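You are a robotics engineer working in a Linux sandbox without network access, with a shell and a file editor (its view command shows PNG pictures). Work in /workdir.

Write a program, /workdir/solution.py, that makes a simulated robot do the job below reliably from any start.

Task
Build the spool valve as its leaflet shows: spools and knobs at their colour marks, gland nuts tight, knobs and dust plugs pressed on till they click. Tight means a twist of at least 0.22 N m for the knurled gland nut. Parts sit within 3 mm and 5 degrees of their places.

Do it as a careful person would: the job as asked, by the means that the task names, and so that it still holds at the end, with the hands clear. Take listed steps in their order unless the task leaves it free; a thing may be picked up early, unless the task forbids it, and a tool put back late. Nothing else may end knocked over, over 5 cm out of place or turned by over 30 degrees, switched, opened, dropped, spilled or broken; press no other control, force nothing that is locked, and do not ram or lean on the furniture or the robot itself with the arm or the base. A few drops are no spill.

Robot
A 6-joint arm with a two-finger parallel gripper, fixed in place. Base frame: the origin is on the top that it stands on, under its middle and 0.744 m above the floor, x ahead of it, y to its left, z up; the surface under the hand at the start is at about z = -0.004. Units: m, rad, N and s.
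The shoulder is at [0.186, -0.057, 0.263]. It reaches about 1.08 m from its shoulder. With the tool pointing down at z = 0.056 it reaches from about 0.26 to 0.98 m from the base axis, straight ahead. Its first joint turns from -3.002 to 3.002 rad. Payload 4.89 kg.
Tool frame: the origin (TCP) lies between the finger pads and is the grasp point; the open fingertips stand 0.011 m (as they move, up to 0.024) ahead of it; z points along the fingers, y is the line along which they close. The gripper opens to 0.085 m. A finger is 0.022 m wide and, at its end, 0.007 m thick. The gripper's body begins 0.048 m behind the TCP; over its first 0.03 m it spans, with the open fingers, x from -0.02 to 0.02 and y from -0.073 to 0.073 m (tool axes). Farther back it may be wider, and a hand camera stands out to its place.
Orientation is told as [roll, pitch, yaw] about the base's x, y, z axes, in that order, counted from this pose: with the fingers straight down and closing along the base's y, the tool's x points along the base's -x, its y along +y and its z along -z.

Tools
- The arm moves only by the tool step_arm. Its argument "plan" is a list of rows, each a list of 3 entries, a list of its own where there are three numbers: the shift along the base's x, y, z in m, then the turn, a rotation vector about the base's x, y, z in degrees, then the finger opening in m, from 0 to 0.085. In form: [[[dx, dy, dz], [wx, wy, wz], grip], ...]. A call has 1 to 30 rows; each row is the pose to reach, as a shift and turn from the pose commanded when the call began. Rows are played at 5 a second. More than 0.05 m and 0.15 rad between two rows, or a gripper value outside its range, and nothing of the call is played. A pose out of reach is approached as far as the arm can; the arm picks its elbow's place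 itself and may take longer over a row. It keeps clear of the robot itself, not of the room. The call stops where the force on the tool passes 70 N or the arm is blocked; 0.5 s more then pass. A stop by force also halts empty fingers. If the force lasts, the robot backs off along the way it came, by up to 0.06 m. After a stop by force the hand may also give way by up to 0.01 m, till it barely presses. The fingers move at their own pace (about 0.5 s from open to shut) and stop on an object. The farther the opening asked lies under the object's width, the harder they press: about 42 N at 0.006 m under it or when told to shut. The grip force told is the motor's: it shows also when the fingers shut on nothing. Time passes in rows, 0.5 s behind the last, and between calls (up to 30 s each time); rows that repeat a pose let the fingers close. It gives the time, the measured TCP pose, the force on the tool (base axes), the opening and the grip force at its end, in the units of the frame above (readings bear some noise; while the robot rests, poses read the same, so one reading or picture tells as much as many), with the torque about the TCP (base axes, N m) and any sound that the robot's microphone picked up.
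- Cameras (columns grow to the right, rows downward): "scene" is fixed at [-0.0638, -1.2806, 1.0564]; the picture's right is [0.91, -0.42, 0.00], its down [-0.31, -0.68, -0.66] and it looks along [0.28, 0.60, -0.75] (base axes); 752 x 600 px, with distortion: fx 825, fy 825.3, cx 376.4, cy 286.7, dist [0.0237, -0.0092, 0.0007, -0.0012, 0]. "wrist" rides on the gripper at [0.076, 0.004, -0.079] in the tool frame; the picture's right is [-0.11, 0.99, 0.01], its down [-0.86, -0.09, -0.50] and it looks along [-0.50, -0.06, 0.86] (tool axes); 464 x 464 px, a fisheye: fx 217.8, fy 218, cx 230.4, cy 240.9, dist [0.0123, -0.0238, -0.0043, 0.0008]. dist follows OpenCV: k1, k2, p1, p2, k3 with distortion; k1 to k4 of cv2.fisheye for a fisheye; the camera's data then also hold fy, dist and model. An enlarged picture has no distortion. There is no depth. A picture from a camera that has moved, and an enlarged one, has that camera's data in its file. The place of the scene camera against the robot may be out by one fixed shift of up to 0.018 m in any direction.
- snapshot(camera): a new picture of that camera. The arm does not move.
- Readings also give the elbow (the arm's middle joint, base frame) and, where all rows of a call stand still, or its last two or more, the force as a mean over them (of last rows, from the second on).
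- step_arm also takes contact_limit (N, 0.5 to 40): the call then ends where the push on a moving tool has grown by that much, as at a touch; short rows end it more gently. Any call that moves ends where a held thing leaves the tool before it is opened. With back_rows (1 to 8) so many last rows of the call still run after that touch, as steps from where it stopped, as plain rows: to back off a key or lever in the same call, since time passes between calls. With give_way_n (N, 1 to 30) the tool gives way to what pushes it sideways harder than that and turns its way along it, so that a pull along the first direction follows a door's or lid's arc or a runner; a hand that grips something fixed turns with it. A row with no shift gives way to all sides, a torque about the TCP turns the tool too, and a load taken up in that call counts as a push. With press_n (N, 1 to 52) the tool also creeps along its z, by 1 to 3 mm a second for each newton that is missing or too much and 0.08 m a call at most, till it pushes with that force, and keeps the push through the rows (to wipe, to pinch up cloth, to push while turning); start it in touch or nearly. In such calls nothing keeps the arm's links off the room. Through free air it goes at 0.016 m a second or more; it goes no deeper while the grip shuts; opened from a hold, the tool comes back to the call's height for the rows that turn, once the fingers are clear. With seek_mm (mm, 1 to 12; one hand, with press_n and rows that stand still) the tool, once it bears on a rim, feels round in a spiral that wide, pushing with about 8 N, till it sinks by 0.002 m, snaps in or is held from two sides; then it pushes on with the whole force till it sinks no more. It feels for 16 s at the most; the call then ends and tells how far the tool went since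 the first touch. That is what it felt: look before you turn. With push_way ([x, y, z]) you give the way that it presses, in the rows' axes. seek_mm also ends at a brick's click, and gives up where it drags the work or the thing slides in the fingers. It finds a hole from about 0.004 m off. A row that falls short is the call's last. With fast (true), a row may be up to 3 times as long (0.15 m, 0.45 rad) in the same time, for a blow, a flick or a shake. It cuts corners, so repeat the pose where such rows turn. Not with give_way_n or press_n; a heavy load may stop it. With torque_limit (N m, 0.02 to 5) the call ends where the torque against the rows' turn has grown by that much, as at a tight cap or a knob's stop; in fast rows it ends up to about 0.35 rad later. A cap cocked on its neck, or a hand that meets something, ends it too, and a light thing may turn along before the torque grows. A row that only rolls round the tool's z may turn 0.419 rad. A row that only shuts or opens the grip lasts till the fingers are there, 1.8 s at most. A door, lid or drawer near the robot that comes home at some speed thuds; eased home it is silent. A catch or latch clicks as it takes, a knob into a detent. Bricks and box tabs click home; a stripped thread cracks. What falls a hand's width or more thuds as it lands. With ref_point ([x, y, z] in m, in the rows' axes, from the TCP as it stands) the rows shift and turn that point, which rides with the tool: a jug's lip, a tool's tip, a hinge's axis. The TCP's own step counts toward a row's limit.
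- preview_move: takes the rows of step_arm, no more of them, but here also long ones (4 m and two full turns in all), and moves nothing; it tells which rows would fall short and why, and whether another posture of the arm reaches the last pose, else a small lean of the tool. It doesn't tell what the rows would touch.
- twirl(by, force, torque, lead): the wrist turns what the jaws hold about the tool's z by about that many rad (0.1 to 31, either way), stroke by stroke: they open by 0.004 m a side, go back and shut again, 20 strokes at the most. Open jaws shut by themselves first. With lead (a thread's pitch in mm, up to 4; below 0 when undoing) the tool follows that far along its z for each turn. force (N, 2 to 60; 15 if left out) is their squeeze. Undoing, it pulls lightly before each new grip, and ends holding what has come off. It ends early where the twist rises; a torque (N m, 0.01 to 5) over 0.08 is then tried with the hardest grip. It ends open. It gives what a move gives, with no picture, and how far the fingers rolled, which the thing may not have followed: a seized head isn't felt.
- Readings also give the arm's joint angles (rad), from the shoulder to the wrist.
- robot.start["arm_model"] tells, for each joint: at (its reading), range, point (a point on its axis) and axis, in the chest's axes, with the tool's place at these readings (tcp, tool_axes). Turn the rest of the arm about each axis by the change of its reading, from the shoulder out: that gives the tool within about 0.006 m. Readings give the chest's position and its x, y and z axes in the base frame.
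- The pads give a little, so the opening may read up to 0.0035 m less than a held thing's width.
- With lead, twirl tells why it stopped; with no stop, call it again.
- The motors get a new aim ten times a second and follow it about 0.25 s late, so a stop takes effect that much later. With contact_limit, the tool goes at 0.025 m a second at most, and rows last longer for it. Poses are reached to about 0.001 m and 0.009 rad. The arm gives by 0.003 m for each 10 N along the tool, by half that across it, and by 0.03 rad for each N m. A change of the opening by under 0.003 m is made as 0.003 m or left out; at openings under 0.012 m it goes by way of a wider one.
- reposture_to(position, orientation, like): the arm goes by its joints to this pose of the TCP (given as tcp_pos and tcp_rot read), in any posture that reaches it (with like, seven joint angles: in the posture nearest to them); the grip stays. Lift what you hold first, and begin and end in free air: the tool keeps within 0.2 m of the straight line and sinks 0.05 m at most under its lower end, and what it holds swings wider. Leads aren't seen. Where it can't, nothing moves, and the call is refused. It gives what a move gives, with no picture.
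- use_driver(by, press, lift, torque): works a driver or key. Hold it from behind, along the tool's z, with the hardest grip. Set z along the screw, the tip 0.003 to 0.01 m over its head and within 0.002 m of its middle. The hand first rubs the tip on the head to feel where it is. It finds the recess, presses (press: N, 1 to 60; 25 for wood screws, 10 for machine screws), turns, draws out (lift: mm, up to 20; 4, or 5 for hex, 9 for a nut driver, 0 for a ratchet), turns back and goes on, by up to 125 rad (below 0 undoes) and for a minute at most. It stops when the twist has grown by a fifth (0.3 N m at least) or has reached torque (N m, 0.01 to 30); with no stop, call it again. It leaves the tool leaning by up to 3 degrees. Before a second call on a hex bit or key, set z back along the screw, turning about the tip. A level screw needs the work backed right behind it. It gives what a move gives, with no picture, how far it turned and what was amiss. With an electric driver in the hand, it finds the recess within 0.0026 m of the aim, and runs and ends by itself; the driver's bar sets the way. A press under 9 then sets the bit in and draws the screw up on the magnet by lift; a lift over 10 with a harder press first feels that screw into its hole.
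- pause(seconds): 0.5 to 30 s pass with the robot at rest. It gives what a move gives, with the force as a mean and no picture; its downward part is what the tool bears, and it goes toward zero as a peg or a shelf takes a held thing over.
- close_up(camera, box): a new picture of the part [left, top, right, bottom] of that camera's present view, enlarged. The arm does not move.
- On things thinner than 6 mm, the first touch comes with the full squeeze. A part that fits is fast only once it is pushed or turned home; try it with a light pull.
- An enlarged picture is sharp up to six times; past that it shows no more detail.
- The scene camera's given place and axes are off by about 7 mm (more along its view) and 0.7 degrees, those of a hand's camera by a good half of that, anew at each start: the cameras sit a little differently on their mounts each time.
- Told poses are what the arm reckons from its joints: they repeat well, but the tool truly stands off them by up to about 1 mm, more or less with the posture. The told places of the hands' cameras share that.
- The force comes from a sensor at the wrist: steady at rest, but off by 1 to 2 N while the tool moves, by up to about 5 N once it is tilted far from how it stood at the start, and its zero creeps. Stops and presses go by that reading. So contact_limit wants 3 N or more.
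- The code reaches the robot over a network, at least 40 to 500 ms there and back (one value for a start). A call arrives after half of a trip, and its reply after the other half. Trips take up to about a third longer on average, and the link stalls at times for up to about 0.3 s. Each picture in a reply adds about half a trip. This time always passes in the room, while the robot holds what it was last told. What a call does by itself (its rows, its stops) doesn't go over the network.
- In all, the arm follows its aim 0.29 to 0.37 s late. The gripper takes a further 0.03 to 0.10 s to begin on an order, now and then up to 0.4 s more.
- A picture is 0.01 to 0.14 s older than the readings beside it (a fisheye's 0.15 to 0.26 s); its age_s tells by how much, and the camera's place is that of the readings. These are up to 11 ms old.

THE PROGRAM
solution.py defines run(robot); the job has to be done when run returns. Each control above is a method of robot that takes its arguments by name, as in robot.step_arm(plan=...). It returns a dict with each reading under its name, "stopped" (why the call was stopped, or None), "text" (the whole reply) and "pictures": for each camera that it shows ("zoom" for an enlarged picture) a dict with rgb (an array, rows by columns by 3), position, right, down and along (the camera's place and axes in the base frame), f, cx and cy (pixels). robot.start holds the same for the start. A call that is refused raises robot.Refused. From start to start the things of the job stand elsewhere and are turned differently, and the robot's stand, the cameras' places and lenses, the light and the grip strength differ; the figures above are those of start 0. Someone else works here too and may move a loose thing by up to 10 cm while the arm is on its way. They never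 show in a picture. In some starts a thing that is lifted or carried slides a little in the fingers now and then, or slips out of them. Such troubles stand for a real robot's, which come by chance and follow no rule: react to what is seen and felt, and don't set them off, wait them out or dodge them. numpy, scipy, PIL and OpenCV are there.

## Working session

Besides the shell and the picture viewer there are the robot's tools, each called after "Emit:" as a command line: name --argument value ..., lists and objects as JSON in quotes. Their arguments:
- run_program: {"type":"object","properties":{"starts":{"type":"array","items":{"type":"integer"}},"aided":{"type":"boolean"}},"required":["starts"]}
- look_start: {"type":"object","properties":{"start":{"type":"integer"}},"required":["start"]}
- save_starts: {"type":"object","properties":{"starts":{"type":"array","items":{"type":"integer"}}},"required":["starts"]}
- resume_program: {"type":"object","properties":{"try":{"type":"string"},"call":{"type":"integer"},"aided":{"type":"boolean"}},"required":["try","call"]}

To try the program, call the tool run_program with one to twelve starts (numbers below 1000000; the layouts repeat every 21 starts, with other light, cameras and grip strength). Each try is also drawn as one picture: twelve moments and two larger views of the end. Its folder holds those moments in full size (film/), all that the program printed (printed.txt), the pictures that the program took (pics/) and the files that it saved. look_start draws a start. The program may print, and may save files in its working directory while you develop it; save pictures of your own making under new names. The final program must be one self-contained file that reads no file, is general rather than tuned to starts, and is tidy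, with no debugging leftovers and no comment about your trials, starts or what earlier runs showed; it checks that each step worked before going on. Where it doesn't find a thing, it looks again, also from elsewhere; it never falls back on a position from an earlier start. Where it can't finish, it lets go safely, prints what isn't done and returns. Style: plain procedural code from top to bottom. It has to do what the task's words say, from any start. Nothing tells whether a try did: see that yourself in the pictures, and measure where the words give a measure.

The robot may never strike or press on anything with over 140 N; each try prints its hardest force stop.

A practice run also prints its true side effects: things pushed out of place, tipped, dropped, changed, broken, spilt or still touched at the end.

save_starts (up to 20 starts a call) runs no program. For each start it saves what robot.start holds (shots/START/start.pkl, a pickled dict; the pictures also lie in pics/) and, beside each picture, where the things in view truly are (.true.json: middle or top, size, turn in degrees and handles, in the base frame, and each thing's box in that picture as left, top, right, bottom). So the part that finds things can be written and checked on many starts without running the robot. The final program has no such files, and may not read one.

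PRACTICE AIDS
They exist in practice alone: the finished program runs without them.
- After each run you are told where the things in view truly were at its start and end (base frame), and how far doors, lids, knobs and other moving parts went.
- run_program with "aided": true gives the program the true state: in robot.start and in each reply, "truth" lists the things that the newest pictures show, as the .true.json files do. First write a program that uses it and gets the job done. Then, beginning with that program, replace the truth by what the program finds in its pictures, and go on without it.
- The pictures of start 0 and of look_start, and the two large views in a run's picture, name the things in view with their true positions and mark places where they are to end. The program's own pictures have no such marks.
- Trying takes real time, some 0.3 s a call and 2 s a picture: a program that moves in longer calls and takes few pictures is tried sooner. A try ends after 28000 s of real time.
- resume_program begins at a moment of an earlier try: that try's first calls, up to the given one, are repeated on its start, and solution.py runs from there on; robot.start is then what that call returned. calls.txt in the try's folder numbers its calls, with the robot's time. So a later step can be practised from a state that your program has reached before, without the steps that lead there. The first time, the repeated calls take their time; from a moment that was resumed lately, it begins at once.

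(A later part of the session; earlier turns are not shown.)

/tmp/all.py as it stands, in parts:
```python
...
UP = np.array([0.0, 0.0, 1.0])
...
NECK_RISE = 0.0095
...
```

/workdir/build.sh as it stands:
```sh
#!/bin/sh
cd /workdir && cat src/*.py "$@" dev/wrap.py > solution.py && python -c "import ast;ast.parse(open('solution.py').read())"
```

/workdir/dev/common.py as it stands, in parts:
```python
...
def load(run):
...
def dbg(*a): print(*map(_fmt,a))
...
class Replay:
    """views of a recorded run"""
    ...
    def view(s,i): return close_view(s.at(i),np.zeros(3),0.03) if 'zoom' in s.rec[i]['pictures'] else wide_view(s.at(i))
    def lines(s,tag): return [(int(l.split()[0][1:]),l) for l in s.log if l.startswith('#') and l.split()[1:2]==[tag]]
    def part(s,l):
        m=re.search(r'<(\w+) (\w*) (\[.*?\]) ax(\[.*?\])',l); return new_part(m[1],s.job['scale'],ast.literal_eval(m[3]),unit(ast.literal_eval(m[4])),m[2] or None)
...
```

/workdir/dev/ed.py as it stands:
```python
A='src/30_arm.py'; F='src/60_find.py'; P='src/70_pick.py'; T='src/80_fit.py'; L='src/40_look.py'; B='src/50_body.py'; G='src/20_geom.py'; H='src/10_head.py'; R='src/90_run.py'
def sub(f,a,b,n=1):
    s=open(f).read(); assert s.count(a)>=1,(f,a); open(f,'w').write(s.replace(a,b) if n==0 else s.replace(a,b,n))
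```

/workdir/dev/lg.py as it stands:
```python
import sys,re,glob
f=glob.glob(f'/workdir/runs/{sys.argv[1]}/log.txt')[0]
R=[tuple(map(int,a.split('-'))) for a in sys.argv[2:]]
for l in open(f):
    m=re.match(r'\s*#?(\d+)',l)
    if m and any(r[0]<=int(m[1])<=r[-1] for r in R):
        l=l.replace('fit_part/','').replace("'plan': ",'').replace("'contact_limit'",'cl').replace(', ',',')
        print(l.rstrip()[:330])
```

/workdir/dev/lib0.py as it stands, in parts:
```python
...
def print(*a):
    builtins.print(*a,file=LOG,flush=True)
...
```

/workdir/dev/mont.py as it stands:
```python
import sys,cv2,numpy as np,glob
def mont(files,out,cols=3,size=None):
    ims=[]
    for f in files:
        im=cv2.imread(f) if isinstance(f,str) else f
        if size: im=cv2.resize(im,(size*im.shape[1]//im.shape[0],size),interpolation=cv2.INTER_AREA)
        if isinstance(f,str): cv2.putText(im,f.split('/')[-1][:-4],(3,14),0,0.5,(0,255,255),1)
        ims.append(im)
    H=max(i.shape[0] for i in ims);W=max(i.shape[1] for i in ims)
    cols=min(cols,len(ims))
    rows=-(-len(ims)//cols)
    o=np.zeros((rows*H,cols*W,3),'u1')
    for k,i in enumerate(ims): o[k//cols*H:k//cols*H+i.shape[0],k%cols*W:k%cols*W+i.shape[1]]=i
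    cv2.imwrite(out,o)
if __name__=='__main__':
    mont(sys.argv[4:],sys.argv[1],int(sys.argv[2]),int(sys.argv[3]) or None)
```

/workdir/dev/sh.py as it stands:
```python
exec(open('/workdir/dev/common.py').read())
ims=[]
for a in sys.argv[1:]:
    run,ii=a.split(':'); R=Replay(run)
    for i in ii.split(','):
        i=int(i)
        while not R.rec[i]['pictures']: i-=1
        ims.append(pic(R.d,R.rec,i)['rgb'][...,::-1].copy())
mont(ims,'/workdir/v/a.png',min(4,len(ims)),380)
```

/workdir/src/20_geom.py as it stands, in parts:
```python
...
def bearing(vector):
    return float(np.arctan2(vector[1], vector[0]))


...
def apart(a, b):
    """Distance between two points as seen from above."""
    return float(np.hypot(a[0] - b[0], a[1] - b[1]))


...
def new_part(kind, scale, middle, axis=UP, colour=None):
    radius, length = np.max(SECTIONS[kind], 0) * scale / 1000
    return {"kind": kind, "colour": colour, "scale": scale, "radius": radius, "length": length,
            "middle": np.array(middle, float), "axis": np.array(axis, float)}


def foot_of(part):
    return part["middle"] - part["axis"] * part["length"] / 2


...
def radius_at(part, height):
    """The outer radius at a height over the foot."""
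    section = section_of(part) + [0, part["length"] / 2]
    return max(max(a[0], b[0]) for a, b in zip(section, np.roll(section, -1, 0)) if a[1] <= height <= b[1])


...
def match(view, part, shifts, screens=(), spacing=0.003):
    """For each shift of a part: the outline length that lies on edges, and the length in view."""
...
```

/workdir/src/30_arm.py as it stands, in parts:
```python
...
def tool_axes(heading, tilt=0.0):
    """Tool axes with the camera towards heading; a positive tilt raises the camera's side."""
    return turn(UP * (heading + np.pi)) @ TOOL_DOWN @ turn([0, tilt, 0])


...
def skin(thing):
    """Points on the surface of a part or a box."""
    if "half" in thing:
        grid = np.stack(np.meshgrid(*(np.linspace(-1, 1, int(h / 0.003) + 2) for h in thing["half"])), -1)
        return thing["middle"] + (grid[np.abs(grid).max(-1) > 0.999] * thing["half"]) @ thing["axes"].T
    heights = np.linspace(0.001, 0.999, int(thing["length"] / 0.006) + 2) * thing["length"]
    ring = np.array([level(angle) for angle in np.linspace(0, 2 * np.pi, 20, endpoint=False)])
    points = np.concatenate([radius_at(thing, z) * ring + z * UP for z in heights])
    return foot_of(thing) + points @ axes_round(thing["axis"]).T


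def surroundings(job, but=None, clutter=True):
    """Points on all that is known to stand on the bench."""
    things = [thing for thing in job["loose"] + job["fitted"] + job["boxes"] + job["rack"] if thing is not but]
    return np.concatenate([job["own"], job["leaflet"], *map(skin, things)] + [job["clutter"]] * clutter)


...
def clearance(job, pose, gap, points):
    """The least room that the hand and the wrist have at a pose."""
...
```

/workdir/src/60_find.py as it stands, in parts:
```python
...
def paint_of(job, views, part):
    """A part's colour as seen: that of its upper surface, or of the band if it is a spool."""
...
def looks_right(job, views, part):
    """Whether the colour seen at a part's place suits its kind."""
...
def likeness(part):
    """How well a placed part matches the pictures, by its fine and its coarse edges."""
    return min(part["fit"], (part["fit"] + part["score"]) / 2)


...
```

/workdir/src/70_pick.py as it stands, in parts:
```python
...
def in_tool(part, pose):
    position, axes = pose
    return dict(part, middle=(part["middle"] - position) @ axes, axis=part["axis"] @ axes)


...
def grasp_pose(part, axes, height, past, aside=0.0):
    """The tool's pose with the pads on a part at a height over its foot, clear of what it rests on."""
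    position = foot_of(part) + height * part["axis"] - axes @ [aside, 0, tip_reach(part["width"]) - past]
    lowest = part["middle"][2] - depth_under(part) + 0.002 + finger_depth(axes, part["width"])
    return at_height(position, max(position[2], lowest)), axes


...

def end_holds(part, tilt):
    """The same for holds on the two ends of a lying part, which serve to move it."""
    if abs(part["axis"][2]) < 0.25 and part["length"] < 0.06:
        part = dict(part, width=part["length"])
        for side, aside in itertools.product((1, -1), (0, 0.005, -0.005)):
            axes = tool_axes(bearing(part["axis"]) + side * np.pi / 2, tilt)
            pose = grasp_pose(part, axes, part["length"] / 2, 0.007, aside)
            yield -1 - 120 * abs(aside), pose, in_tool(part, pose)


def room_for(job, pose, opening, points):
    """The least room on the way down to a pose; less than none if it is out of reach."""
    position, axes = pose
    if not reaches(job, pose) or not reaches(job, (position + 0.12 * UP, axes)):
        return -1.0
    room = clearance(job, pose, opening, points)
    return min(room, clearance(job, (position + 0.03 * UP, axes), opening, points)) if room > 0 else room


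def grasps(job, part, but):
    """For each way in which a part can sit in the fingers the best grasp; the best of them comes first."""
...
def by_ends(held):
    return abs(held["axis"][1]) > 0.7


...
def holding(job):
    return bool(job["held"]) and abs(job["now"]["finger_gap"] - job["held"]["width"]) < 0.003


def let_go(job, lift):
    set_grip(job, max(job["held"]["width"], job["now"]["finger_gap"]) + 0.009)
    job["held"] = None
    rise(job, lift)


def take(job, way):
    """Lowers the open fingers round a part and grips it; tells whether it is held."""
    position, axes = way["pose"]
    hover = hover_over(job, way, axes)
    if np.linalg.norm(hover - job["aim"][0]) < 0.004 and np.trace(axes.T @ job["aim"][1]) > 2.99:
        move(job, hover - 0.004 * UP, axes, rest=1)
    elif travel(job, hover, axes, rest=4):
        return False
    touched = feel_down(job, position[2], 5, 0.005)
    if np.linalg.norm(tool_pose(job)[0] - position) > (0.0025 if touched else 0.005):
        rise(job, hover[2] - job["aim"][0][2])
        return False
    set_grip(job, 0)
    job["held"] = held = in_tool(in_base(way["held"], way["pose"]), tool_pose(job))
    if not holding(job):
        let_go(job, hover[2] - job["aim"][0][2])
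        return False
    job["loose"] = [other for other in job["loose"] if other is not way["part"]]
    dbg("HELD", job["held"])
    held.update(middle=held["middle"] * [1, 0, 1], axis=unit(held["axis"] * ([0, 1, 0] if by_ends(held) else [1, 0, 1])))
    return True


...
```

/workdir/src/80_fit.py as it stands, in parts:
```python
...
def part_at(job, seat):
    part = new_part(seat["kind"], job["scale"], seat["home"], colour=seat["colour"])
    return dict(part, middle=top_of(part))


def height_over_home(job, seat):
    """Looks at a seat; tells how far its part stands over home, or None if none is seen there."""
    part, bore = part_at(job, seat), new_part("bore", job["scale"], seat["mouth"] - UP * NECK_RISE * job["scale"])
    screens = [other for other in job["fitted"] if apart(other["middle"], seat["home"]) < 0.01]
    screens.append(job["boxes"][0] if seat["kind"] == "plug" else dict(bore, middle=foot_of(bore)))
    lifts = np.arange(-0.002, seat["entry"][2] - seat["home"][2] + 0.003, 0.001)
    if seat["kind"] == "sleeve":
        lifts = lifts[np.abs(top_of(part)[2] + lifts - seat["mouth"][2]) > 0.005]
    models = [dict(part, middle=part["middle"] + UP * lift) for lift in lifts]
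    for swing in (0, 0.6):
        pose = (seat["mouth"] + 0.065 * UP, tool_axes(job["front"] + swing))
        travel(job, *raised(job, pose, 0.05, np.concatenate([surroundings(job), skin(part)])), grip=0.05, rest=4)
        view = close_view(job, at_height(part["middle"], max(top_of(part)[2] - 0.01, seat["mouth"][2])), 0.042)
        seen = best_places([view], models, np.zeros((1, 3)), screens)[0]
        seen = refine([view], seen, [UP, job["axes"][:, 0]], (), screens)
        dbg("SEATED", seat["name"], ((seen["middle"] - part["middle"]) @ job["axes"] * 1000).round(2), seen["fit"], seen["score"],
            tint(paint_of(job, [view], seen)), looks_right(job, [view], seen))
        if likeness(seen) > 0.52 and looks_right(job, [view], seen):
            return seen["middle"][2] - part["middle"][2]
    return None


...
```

```bash
cd /workdir && timeout 60 python dev/lg.py 017_start43 701-703 | cut -c1-260; timeout 60 python dev/lg.py 017_start43 734-736 | cut -c1-260; cat > dev/t45.py <<'E'
exec(open('/workdir/dev/common.py').read())
T=[];Fa=[]
for d in sorted(glob.glob('/workdir/runs/01[3467]*/job.pkl')):
    R=Replay(d.split('/')[-2]); job=R.job
    for i,l in R.lines('SEATED'):
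        m=re.match(r'#(\d+) SEATED (sleeve at \w+) (\[.*?\]) (\S+) (\S+) ',l)
        if not m: continue
        seat=[s for s in job['seats'] if s['name']==m[2]][0]; h=eval(m[3])[2]
        p=part_at(job,seat); p['middle']=p['middle']+UP*h/1000
        bore=new_part("bore",job["scale"],seat["mouth"]-UP*NECK_RISE*job["scale"]); bore['middle']=foot_of(bore)
        v=R.view(i); r=paint_of(job,[v],p).mean()/paint_of(job,[v],bore).mean()
        (T if abs(h)<2 or h>40 else Fa).append(round(float(r),2))
print(sorted(T)[:12],len(T)); print(sorted(Fa))
E
timeout 500 python dev/t45.py | cut -c1-300
```

```text
  701 fetch/take/travel {14} t 1680.5 [0.3992,-0.5539,0.0827] [-0.002,0.347,0.206] F [-1.25,1.02,0.98] Tz 0.07 g 0.0407 0.1
  702 fetch/take/feel_down {12,cl: 5} t 1683.9 [0.3998,-0.5549,0.031] [-0.003,0.345,0.206] F [-1.7,1.6,2.3] Tz 0.11 g 0.0407 0.1 ['stopped in row 12: CONTACT']
  703 take/rise/move {4} t 1685.7 [0.3993,-0.5539,0.0822] [-0.002,0.345,0.206] F [-1.5,0.7,0.4] Tz 0.03 g 0.0407 0.1
#703 TROUBLE take 0.0407
  734 fetch/take/travel {10} t 1773.4 [0.3988,-0.554,0.0824] [0.005,-0.349,-2.934] F [-1.69,1.07,0.85] Tz 0.1 g 0.0407 0.1
  735 fetch/take/feel_down {12,cl: 5} t 1776.9 [0.3991,-0.5546,0.0312] [0.005,-0.349,-2.934] F [-1.4,1.2,1.6] Tz 0.07 g 0.0411 0.5 ['stopped in row 12: CONTACT']
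  736 take/rise/move {4} t 1778.6 [0.3992,-0.5537,0.0817] [0.005,-0.349,-2.934] F [-1.4,0.9,0.4] Tz 0.05 g 0.0407 0.1
#736 TROUBLE take 0.0407
[0.48, 0.49, 0.49, 0.5, 0.51, 0.51, 0.51, 0.53, 0.56, 0.57, 0.57, 0.57] 98
[0.25, 0.25, 0.26, 0.26, 0.27, 0.27, 0.27, 0.28, 0.29, 0.29, 0.29, 0.29, 0.3, 0.3, 0.3, 0.31, 0.31, 0.31, 0.31, 0.31, 0.31, 0.32, 0.32]
```

```bash
cd /workdir && python - <<'E'
exec(open('dev/ed.py').read())
sub(T,'''    screens = [other for other in job["fitted"] if apart(other["middle"], seat["home"]) < 0.01]
    screens.append(job["boxes"][0] if seat["kind"] == "plug" else dict(bore, middle=foot_of(bore)))
''','''    bore["middle"] = foot_of(bore)
    screens = [other for other in job["fitted"] if apart(other["middle"], seat["home"]) < 0.01]
    screens.append(job["boxes"][0] if seat["kind"] == "plug" else bore)
''')
sub(T,'''        if likeness(seen) > 0.52 and looks_right(job, [view], seen):
''','''        empty = seat["kind"] == "sleeve" and paint_of(job, [view], seen).sum() < 0.4 * paint_of(job, [view], bore).sum()
        if likeness(seen) > 0.6 and looks_right(job, [view], seen) and not empty:
''')
E
cat > dev/t46.py <<'E'
exec(open('/workdir/dev/common.py').read())
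class Rb:
    def preview_move(s,plan): return {'text':'ok'}
def state(run,n):
    job,k=pickle.load(open(f'/workdir/runs/{run}/state_{n}.pkl','rb')); job.update(backdrop=[],robot=Rb(),unreached=[]); return job,job['seats'][k]
if __name__=='__main__':
    job,seat=state('017_start43',697)
    p=[p for p in job['loose'] if p['kind']=='bush'][0]
    dbg([q for q in job['loose'] if apart(q['middle'],p['middle'])<0.1], (p['middle']-job['origin'])@job['axes'])
    for w in grasps(job,p,p)[:4]: dbg(w['merit'],w['opening'],w['pose'][0],w['held'],room_for(job,w['pose'],w['opening'],surroundings(job,p,False)),clearance(job,w['pose'],w['opening'],job['clutter']))
    job,seat=state('017_start43',1316)
    p=[p for p in job['loose'] if p['kind']=='plug'][0]; dbg((p['middle']-job['origin'])@job['axes'],p['axis']@job['axes'])
    W=grasps(job,p,p); print(len(W))
E
timeout 500 python dev/t46.py | cut -c1-400; timeout 100 python dev/sh.py 017_start43:700,730,1367,1363
```

```text
[<bush  [0.3983, -0.5534, 0.003] ax[0.0, 0.0, 1.0] score=1.123>, <seal  [0.3992, -0.5813, 0.002] ax[0.0, 0.0, 1.0] score=1.032>] [-0.0485, 0.0879, -0.054]
2.447 0.04084 [0.3987, -0.5533, 0.0259] <bush  [-0.0075, -0.0, 0.0217] ax[0.342, 0.0, -0.94] score=1.123> 0.001202 0.03418
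2.206 0.04084 [0.4084, -0.5548, 0.0259] <bush  [-0.0026, 0.0, 0.025] ax[0.5, 0.0, -0.866] score=1.123> 0.002405 0.02999
2.078 0.04084 [0.4052, -0.5543, 0.0259] <bush  [-0.0013, -0.0, 0.024] ax[0.342, 0.0, -0.94] score=1.123> 0.0005468 0.03418
1.907 0.04084 [0.4024, -0.5532, 0.0259] <bush  [-0.0079, 0.0, 0.0219] ax[0.5, 0.0, -0.866] score=1.123> 0.001579 0.02999
[0.1423, 0.0191, -0.0497] [-0.0316, -0.9063, 0.4214]
0
```

View /workdir/v/a.png

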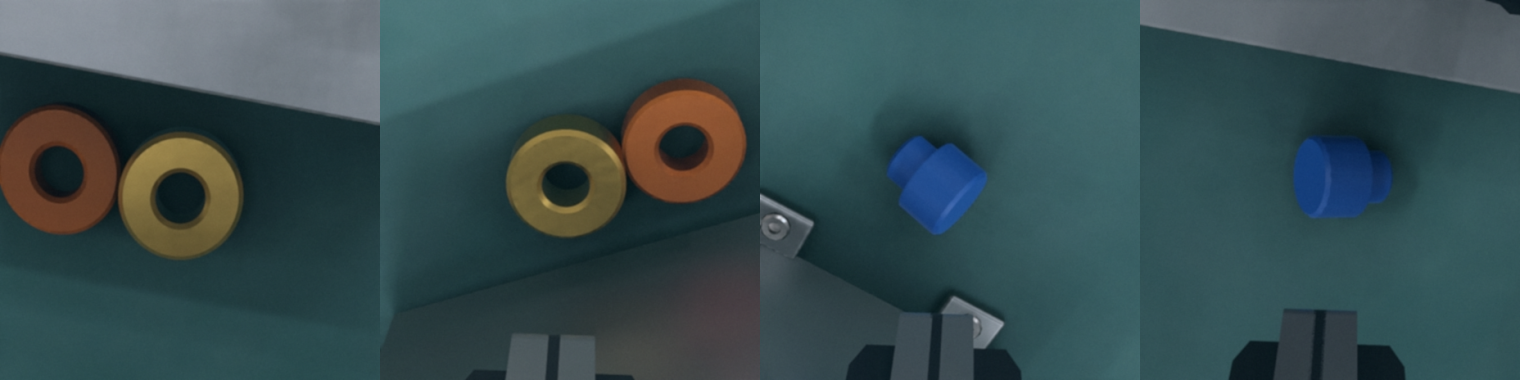

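```bash
cd /workdir && python - <<'E'
exec(open('dev/ed.py').read())
sub(A,'''    points = np.concatenate([radius_at(thing, z) * ring + z * UP for z in heights])
''','''    points = np.concatenate([radius_at(thing, z) * ring + z * UP for z in heights]
                            + [radius_at(thing, z) * ring[::4] / 2 + z * UP for z in heights[[0, -1]]])
''')
s=open(P).read(); a=s.index('def end_holds'); b=s.index('def room_for')
s=s[:a]+'''def end_holds(part, tilt):
    """The same for holds on the two ends of a short lying part, which serve to move it."""
    for swing, aside in itertools.product(np.radians([90, -90, 65, -65, 115, -115]), (0, 0.005, -0.005)):
        axes = tool_axes(bearing(part["axis"]) + swing, tilt)
        square = abs(part["axis"] @ axes[:, 1])
        if square > 0.72 and part["length"] < 0.06:
            spanned = dict(part, width=np.ptp(skin(part) @ axes[:, 1]))
            pose = grasp_pose(spanned, axes, part["length"] / 2, 0.007, aside)
            yield -1 - 30 * (1 - square) - 120 * abs(aside), pose, in_tool(spanned, pose)


'''+s[b:]
open(P,'w').write(s)
sub(P,'''    if not holding(job):
        let_go(job, hover[2]''','''    if by_ends(held):
        held["width"] = np.clip(job["now"]["finger_gap"], held["length"], held["width"])
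    if not holding(job):
        let_go(job, hover[2]''')
E
timeout 500 python dev/t46.py | cut -c1-200; ./build.sh dev/drop.py
```

```text
[<bush  [0.3983, -0.5534, 0.003] ax[0.0, 0.0, 1.0] score=1.123>, <seal  [0.3992, -0.5813, 0.002] ax[0.0, 0.0, 1.0] score=1.032>] [-0.0485, 0.0879, -0.054]
[0.1423, 0.0191, -0.0497] [-0.0316, -0.9063, 0.4214]
22
```

Emit:
run_program --starts '[23,24,25,27,30,49,50]' --aided true

```text
start 23: the program ran to its end; ended at 2078 s after 845 calls; force stops 0; side effects: none; picture: runs/018_start23/film.png
truly, at the start (base frame, m): steel sleeve middle [0.4, -0.625, 0.016], turned 11.0 degrees; brass guide bush middle [0.173, -0.641, -0.004], turned -150.0 degrees; seal ring middle [0.458, -0.567, -0.005], turned -134.0 degrees; red-banded spool middle [0.405, -0.335, 0.047], turned -12.0 degrees; steel sleeve middle [0.438, -0.439, 0.016], turned -51.0 degrees; brass guide bush middle [0.131, -0.373, -0.004], turned -116.0 degrees; seal ring middle [0.426, -0.716, -0.005], turned 8.0 degrees; yellow-banded spool middle [0.411, -0.227, 0.047], turned -135.0 degrees; steel sleeve middle [0.254, -0.346, 0.016], turned 96.0 degrees; brass guide bush middle [0.329, -0.363, -0.004], turned 29.0 degrees; seal ring middle [0.148, -0.272, -0.005], turned -133.0 degrees; green-banded spool middle [0.408, -0.281, 0.047], turned 101.0 degrees; knurled gland nut middle [0.224, -0.896, 0.001], turned -67.0 degrees; red knob middle [0.359, -0.746, 0.005], turned 23.0 degrees; knurled gland nut middle [0.288, -0.78, 0.001], turned -72.0 degrees; yellow knob middle [0.155, -0.794, 0.005], turned 166.0 degrees
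truly, at the end (base frame, m): steel sleeve middle [0.331, -0.54, 0.024], turned 0.0 degrees; red-banded spool middle [0.334, -0.473, 0.049], turned -16.0 degrees; yellow-banded spool middle [0.728, -0.25, -0.001], turned -5.0 degrees; brass guide bush middle [0.29, -0.406, -0.004], turned 114.0 degrees; seal ring middle [0.148, -0.272, -0.005], turned -133.0 degrees; green-banded spool middle [0.328, -0.606, 0.049], turned 101.0 degrees; knurled gland nut middle [0.328, -0.606, 0.063], turned -72.0 degrees; red knob middle [0.334, -0.474, 0.103], turned 9.0 degrees; knurled gland nut middle [0.288, -0.78, 0.001], turned -72.0 degrees; yellow knob middle [0.155, -0.794, 0.005], turned 166.0 degrees; knurled gland nut middle [0.334, -0.473, 0.063], turned -63.0 degrees; green knob middle [0.328, -0.606, 0.103], turned 127.0 degrees; dust plug middle [0.283, -0.504, 0.054], turned 115.0 degrees; dust plug middle [0.281, -0.571, 0.054], turned -7.0 degrees; valve leaflet middle [0.602, -0.618, 0.119], turned -92.0 degrees; spool holder middle [0.408, -0.281, 0.006], turned -93.0 degrees
FAILED the spool at yellow was not found
The valve is built.

start 24: the program ran to its end; ended at 3183 s after 1192 calls; force stops 0; side effects: none; picture: runs/018_start24/film.png
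truly, at the start (base frame, m): steel sleeve middle [0.314, -0.624, 0.023], turned 148.0 degrees; brass guide bush middle [0.402, -0.738, 0.004], turned -2.0 degrees; seal ring middle [0.485, -0.463, 0.003], turned 71.0 degrees; red-banded spool middle [0.437, -0.291, 0.053], turned -89.0 degrees; steel sleeve middle [0.3, -0.162, 0.023], turned -49.0 degrees; brass guide bush middle [0.358, -0.293, 0.004], turned -169.0 degrees; seal ring middle [0.439, -0.397, 0.003], turned -1.0 degrees; yellow-banded spool middle [0.442, -0.188, 0.053], turned -172.0 degrees; steel sleeve middle [0.223, -0.45, 0.023], turned -159.0 degrees; brass guide bush middle [0.281, -0.337, 0.004], turned -45.0 degrees; seal ring middle [0.391, -0.6, 0.003], turned 124.0 degrees; green-banded spool middle [0.44, -0.239, 0.053], turned 86.0 degrees; knurled gland nut middle [0.446, -0.557, 0.008], turned 57.0 degrees; red knob middle [0.221, -0.798, 0.012], turned -42.0 degrees; knurled gland nut middle [0.229, -0.31, 0.008], turned 79.0 degrees; yellow knob middle [0.48, -0.756, 0.012], turned -93.0 degrees
truly, at the end (base frame, m): steel sleeve middle [0.153, -0.51, 0.01], turned 15.0 degrees; steel sleeve middle [0.365, -0.464, 0.031], turned -51.0 degrees; brass guide bush middle [0.357, -0.293, 0.004], turned -169.0 degrees; seal ring middle [0.439, -0.397, 0.003], turned -1.0 degrees; yellow-banded spool middle [0.352, -0.289, 0.015], turned -132.0 degrees; brass guide bush middle [0.281, -0.337, 0.004], turned -45.0 degrees; seal ring middle [0.391, -0.6, 0.003], turned 124.0 degrees; green-banded spool middle [0.44, -0.239, 0.053], turned 86.0 degrees; knurled gland nut middle [0.444, -0.469, 0.008], turned 48.0 degrees; red knob middle [0.359, -0.4, 0.106], turned -147.0 degrees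; knurled gland nut middle [0.359, -0.4, 0.068], turned 103.0 degrees; yellow knob middle [0.48, -0.756, 0.012], turned -93.0 degrees; knurled gland nut middle [0.404, -0.757, 0.008], turned 121.0 degrees; green knob middle [0.317, -0.751, 0.012], turned 61.0 degrees; dust plug middle [0.321, -0.5, 0.059], turned -129.0 degrees; dust plug middle [0.315, -0.436, 0.059], turned 26.0 degrees
FAILED there is no room to set the sleeve down
FAILED the spool at yellow was not found
The valve is built.

start 25: the program ran to its end; ended at 3499 s after 1296 calls; force stops 0; side effects: none; picture: runs/018_start25/film.png
truly, at the start (base frame, m): steel sleeve middle [0.229, -0.417, 0.02], turned 58.0 degrees; brass guide bush middle [0.369, -0.551, 0.0], turned 109.0 degrees; seal ring middle [0.367, -0.627, 0.0], turned 172.0 degrees; red-banded spool middle [0.386, -0.424, 0.051], turned 77.0 degrees; steel sleeve middle [0.311, -0.299, 0.02], turned 38.0 degrees; brass guide bush middle [0.395, -0.885, 0.0], turned -29.0 degrees; seal ring middle [0.106, -0.618, 0.0], turned -3.0 degrees; yellow-banded spool middle [0.381, -0.371, 0.051], turned 69.0 degrees; steel sleeve middle [0.127, -0.464, 0.02], turned -36.0 degrees; brass guide bush middle [0.118, -0.838, 0.0], turned -152.0 degrees; seal ring middle [0.359, -0.757, 0.0], turned -149.0 degrees; green-banded spool middle [0.377, -0.318, 0.051], turned 82.0 degrees; knurled gland nut middle [0.179, -0.762, 0.005], turned 137.0 degrees; red knob middle [0.095, -0.798, 0.009], turned -97.0 degrees; knurled gland nut middle [0.32, -0.878, 0.005], turned -88.0 degrees; yellow knob middle [0.168, -0.457, 0.009], turned 96.0 degrees
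truly, at the end (base frame, m): red-banded spool middle [0.279, -0.564, 0.053], turned 93.0 degrees; yellow-banded spool middle [0.275, -0.63, 0.053], turned -173.0 degrees; green-banded spool middle [0.27, -0.696, 0.053], turned -151.0 degrees; knurled gland nut middle [0.28, -0.564, 0.067], turned 47.0 degrees; red knob middle [0.279, -0.564, 0.106], turned -97.0 degrees; knurled gland nut middle [0.275, -0.63, 0.067], turned 180.0 degrees; yellow knob middle [0.275, -0.63, 0.106], turned 98.0 degrees; knurled gland nut middle [0.27, -0.696, 0.067], turned 87.0 degrees; green knob middle [0.27, -0.696, 0.106], turned 89.0 degrees; dust plug middle [0.229, -0.594, 0.057], turned -157.0 degrees; dust plug middle [0.224, -0.66, 0.057], turned 133.0 degrees; valve leaflet middle [0.552, -0.557, 0.136], turned -97.0 degrees; spool holder middle [0.381, -0.371, 0.01], turned -85.0 degrees
The valve is built.

start 27: the program ran to its end; ended at 3315 s after 1200 calls; force stops 0; side effects: none; picture: runs/018_start27/film.png
truly, at the start (base frame, m): steel sleeve middle [0.173, -0.325, 0.018], turned 45.0 degrees; brass guide bush middle [0.179, -0.426, -0.002], turned -165.0 degrees; seal ring middle [0.149, -0.846, -0.003], turned -158.0 degrees; red-banded spool middle [0.393, -0.361, 0.048], turned -17.0 degrees; steel sleeve middle [0.314, -0.336, 0.018], turned -134.0 degrees; brass guide bush middle [0.179, -0.687, -0.002], turned 86.0 degrees; seal ring middle [0.186, -0.618, -0.003], turned -135.0 degrees; yellow-banded spool middle [0.396, -0.414, 0.048], turned 179.0 degrees; steel sleeve middle [0.21, -0.272, 0.018], turned 166.0 degrees; brass guide bush middle [0.212, -0.566, -0.002], turned -68.0 degrees; seal ring middle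 [0.37, -0.491, -0.003], turned 116.0 degrees; green-banded spool middle [0.389, -0.308, 0.048], turned -132.0 degrees; knurled gland nut middle [0.401, -0.768, 0.003], turned -141.0 degrees; red knob middle [0.242, -0.751, 0.007], turned 85.0 degrees; knurled gland nut middle [0.152, -0.77, 0.003], turned 62.0 degrees; yellow knob middle [0.127, -0.502, 0.007], turned -76.0 degrees
truly, at the end (base frame, m): red-banded spool middle [0.307, -0.491, 0.05], turned -15.0 degrees; yellow-banded spool middle [0.309, -0.556, 0.05], turned -176.0 degrees; green-banded spool middle [0.309, -0.622, 0.05], turned -131.0 degrees; knurled gland nut middle [0.309, -0.557, 0.064], turned 44.0 degrees; red knob middle [0.307, -0.491, 0.103], turned 35.0 degrees; knurled gland nut middle [0.307, -0.491, 0.064], turned -135.0 degrees; yellow knob middle [0.309, -0.557, 0.103], turned 9.0 degrees; knurled gland nut middle [0.31, -0.622, 0.064], turned -45.0 degrees; green knob middle [0.31, -0.622, 0.103], turned -54.0 degrees; dust plug middle [0.261, -0.59, 0.055], turned -100.0 degrees; dust plug middle [0.26, -0.525, 0.055], turned 120.0 degrees; spool holder middle [0.393, -0.361, 0.007], turned -86.0 degrees; valve leaflet middle [0.602, -0.615, 0.131], turned -91.0 degrees
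The valve is built.

start 30: the program ran to its end; ended at 2176 s after 983 calls; force stops 1, the hardest at 70 N; side effects: none; picture: runs/018_start30/film.png
truly, at the start (base frame, m): steel sleeve middle [0.331, -0.191, 0.022], turned -71.0 degrees; brass guide bush middle [0.183, -0.227, 0.003], turned -58.0 degrees; seal ring middle [0.316, -0.729, 0.002], turned -159.0 degrees; red-banded spool middle [0.417, -0.315, 0.052], turned 90.0 degrees; steel sleeve middle [0.327, -0.329, 0.022], turned -169.0 degrees; brass guide bush middle [0.406, -0.734, 0.003], turned -98.0 degrees; seal ring middle [0.353, -0.254, 0.002], turned 146.0 degrees; yellow-banded spool middle [0.399, -0.363, 0.052], turned 126.0 degrees; steel sleeve middle [0.211, -0.385, 0.022], turned 35.0 degrees; brass guide bush middle [0.412, -0.492, 0.003], turned -120.0 degrees; seal ring middle [0.294, -0.376, 0.002], turned -160.0 degrees; green-banded spool middle [0.435, -0.267, 0.052], turned 80.0 degrees; knurled gland nut middle [0.238, -0.767, 0.008], turned -134.0 degrees; red knob middle [0.296, -0.797, 0.011], turned 84.0 degrees; knurled gland nut middle [0.272, -0.697, 0.008], turned 163.0 degrees; yellow knob middle [0.124, -0.66, 0.011], turned 72.0 degrees
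truly, at the end (base frame, m): knurled gland nut middle [0.303, -0.523, 0.067], turned -59.0 degrees; red knob middle [0.308, -0.46, 0.105], turned 79.0 degrees; knurled gland nut middle [0.299, -0.586, 0.067], turned -136.0 degrees; yellow knob middle [0.303, -0.523, 0.105], turned 72.0 degrees; knurled gland nut middle [0.308, -0.459, 0.067], turned -155.0 degrees; green knob middle [0.299, -0.586, 0.105], turned 90.0 degrees; dust plug middle [0.255, -0.551, 0.058], turned -152.0 degrees; dust plug middle [0.259, -0.488, 0.058], turned 72.0 degrees; spool holder middle [0.417, -0.315, 0.012], turned -110.0 degrees; valve leaflet middle [0.604, -0.55, 0.131], turned -94.0 degrees
The valve is built.

start 49: the program ran to its end; ended at 2415 s after 981 calls; force stops 0; side effects: none; picture: runs/018_start49/film.png
truly, at the start (base frame, m): steel sleeve middle [0.604, 0.024, 0.016], turned 48.0 degrees; brass guide bush middle [0.334, -0.022, -0.004], turned -86.0 degrees; seal ring middle [0.341, 0.112, -0.005], turned -33.0 degrees; red-banded spool middle [0.39, 0.158, 0.046], turned 112.0 degrees; steel sleeve middle [0.623, -0.022, 0.016], turned 21.0 degrees; brass guide bush middle [0.462, -0.141, -0.004], turned -29.0 degrees; seal ring middle [0.76, -0.097, -0.005], turned -143.0 degrees; yellow-banded spool middle [0.424, 0.117, 0.046], turned -66.0 degrees; steel sleeve middle [0.42, -0.058, 0.016], turned -31.0 degrees; brass guide bush middle [0.418, 0.241, -0.004], turned -50.0 degrees; seal ring middle [0.612, -0.267, -0.005], turned 79.0 degrees; green-banded spool middle [0.457, 0.077, 0.046], turned -126.0 degrees; knurled gland nut middle [0.671, -0.179, 0.001], turned -44.0 degrees; red knob middle [0.548, -0.291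, 0.004], turned 93.0 degrees; knurled gland nut middle [0.614, -0.178, 0.001], turned 139.0 degrees; yellow knob middle [0.726, -0.288, 0.004], turned 33.0 degrees
truly, at the end (base frame, m): red-banded spool middle [0.491, -0.019, 0.048], turned 112.0 degrees; yellow-banded spool middle [0.537, -0.065, 0.048], turned -67.0 degrees; green-banded spool middle [0.582, -0.111, 0.048], turned -122.0 degrees; knurled gland nut middle [0.537, -0.065, 0.062], turned 172.0 degrees; red knob middle [0.491, -0.019, 0.1], turned 93.0 degrees; knurled gland nut middle [0.582, -0.111, 0.062], turned 46.0 degrees; yellow knob middle [0.537, -0.065, 0.1], turned 34.0 degrees; knurled gland nut middle [0.491, -0.019, 0.062], turned 106.0 degrees; green knob middle [0.582, -0.112, 0.1], turned -165.0 degrees; dust plug middle [0.526, -0.122, 0.052], turned 174.0 degrees; dust plug middle [0.48, -0.076, 0.052], turned 83.0 degrees; spool holder middle [0.423, 0.117, 0.005], turned -51.0 degrees; valve leaflet middle [0.698, 0.168, 0.13], turned -48.0 degrees
The valve is built.

start 50: the program ran to its end; ended at 3281 s after 1400 calls; force stops 0; side effects: none; picture: runs/018_start50/film.png
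truly, at the start (base frame, m): steel sleeve middle [0.792, -0.246, 0.017], turned 125.0 degrees; brass guide bush middle [0.47, -0.04, -0.003], turned 15.0 degrees; seal ring middle [0.697, -0.131, -0.004], turned 16.0 degrees; red-banded spool middle [0.513, 0.018, 0.047], turned 66.0 degrees; steel sleeve middle [0.474, -0.194, 0.017], turned -147.0 degrees; brass guide bush middle [0.778, -0.536, -0.003], turned 136.0 degrees; seal ring middle [0.871, -0.332, -0.004], turned -93.0 degrees; yellow-banded spool middle [0.595, -0.05, 0.047], turned -121.0 degrees; steel sleeve middle [0.389, -0.114, 0.017], turned 164.0 degrees; brass guide bush middle [0.427, -0.134, -0.003], turned -54.0 degrees; seal ring middle [0.642, -0.34, -0.004], turned 155.0 degrees; green-banded spool middle [0.554, -0.016, 0.047], turned -73.0 degrees; knurled gland nut middle [0.529, -0.273, 0.002], turned -32.0 degrees; red knob middle [0.769, -0.337, 0.005], turned 17.0 degrees; knurled gland nut middle [0.841, -0.485, 0.002], turned 43.0 degrees; yellow knob middle [0.631, -0.433, 0.005], turned 134.0 degrees
truly, at the end (base frame, m): red-banded spool middle [0.631, -0.162, 0.049], turned 66.0 degrees; yellow-banded spool middle [0.68, -0.207, 0.049], turned -121.0 degrees; green-banded spool middle [0.727, -0.252, 0.049], turned -81.0 degrees; knurled gland nut middle [0.632, -0.162, 0.063], turned 177.0 degrees; red knob middle [0.632, -0.162, 0.102], turned -55.0 degrees; knurled gland nut middle [0.68, -0.207, 0.063], turned 115.0 degrees; yellow knob middle [0.68, -0.207, 0.102], turned 135.0 degrees; knurled gland nut middle [0.728, -0.252, 0.063], turned -98.0 degrees; green knob middle [0.727, -0.252, 0.102], turned 88.0 degrees; dust plug middle [0.623, -0.22, 0.054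], turned 176.0 degrees; dust plug middle [0.671, -0.265, 0.054], turned -8.0 degrees; spool holder middle [0.554, -0.016, 0.006], turned -40.0 degrees; valve leaflet middle [0.906, -0.019, 0.129], turned -46.0 degrees
The valve is built.
```

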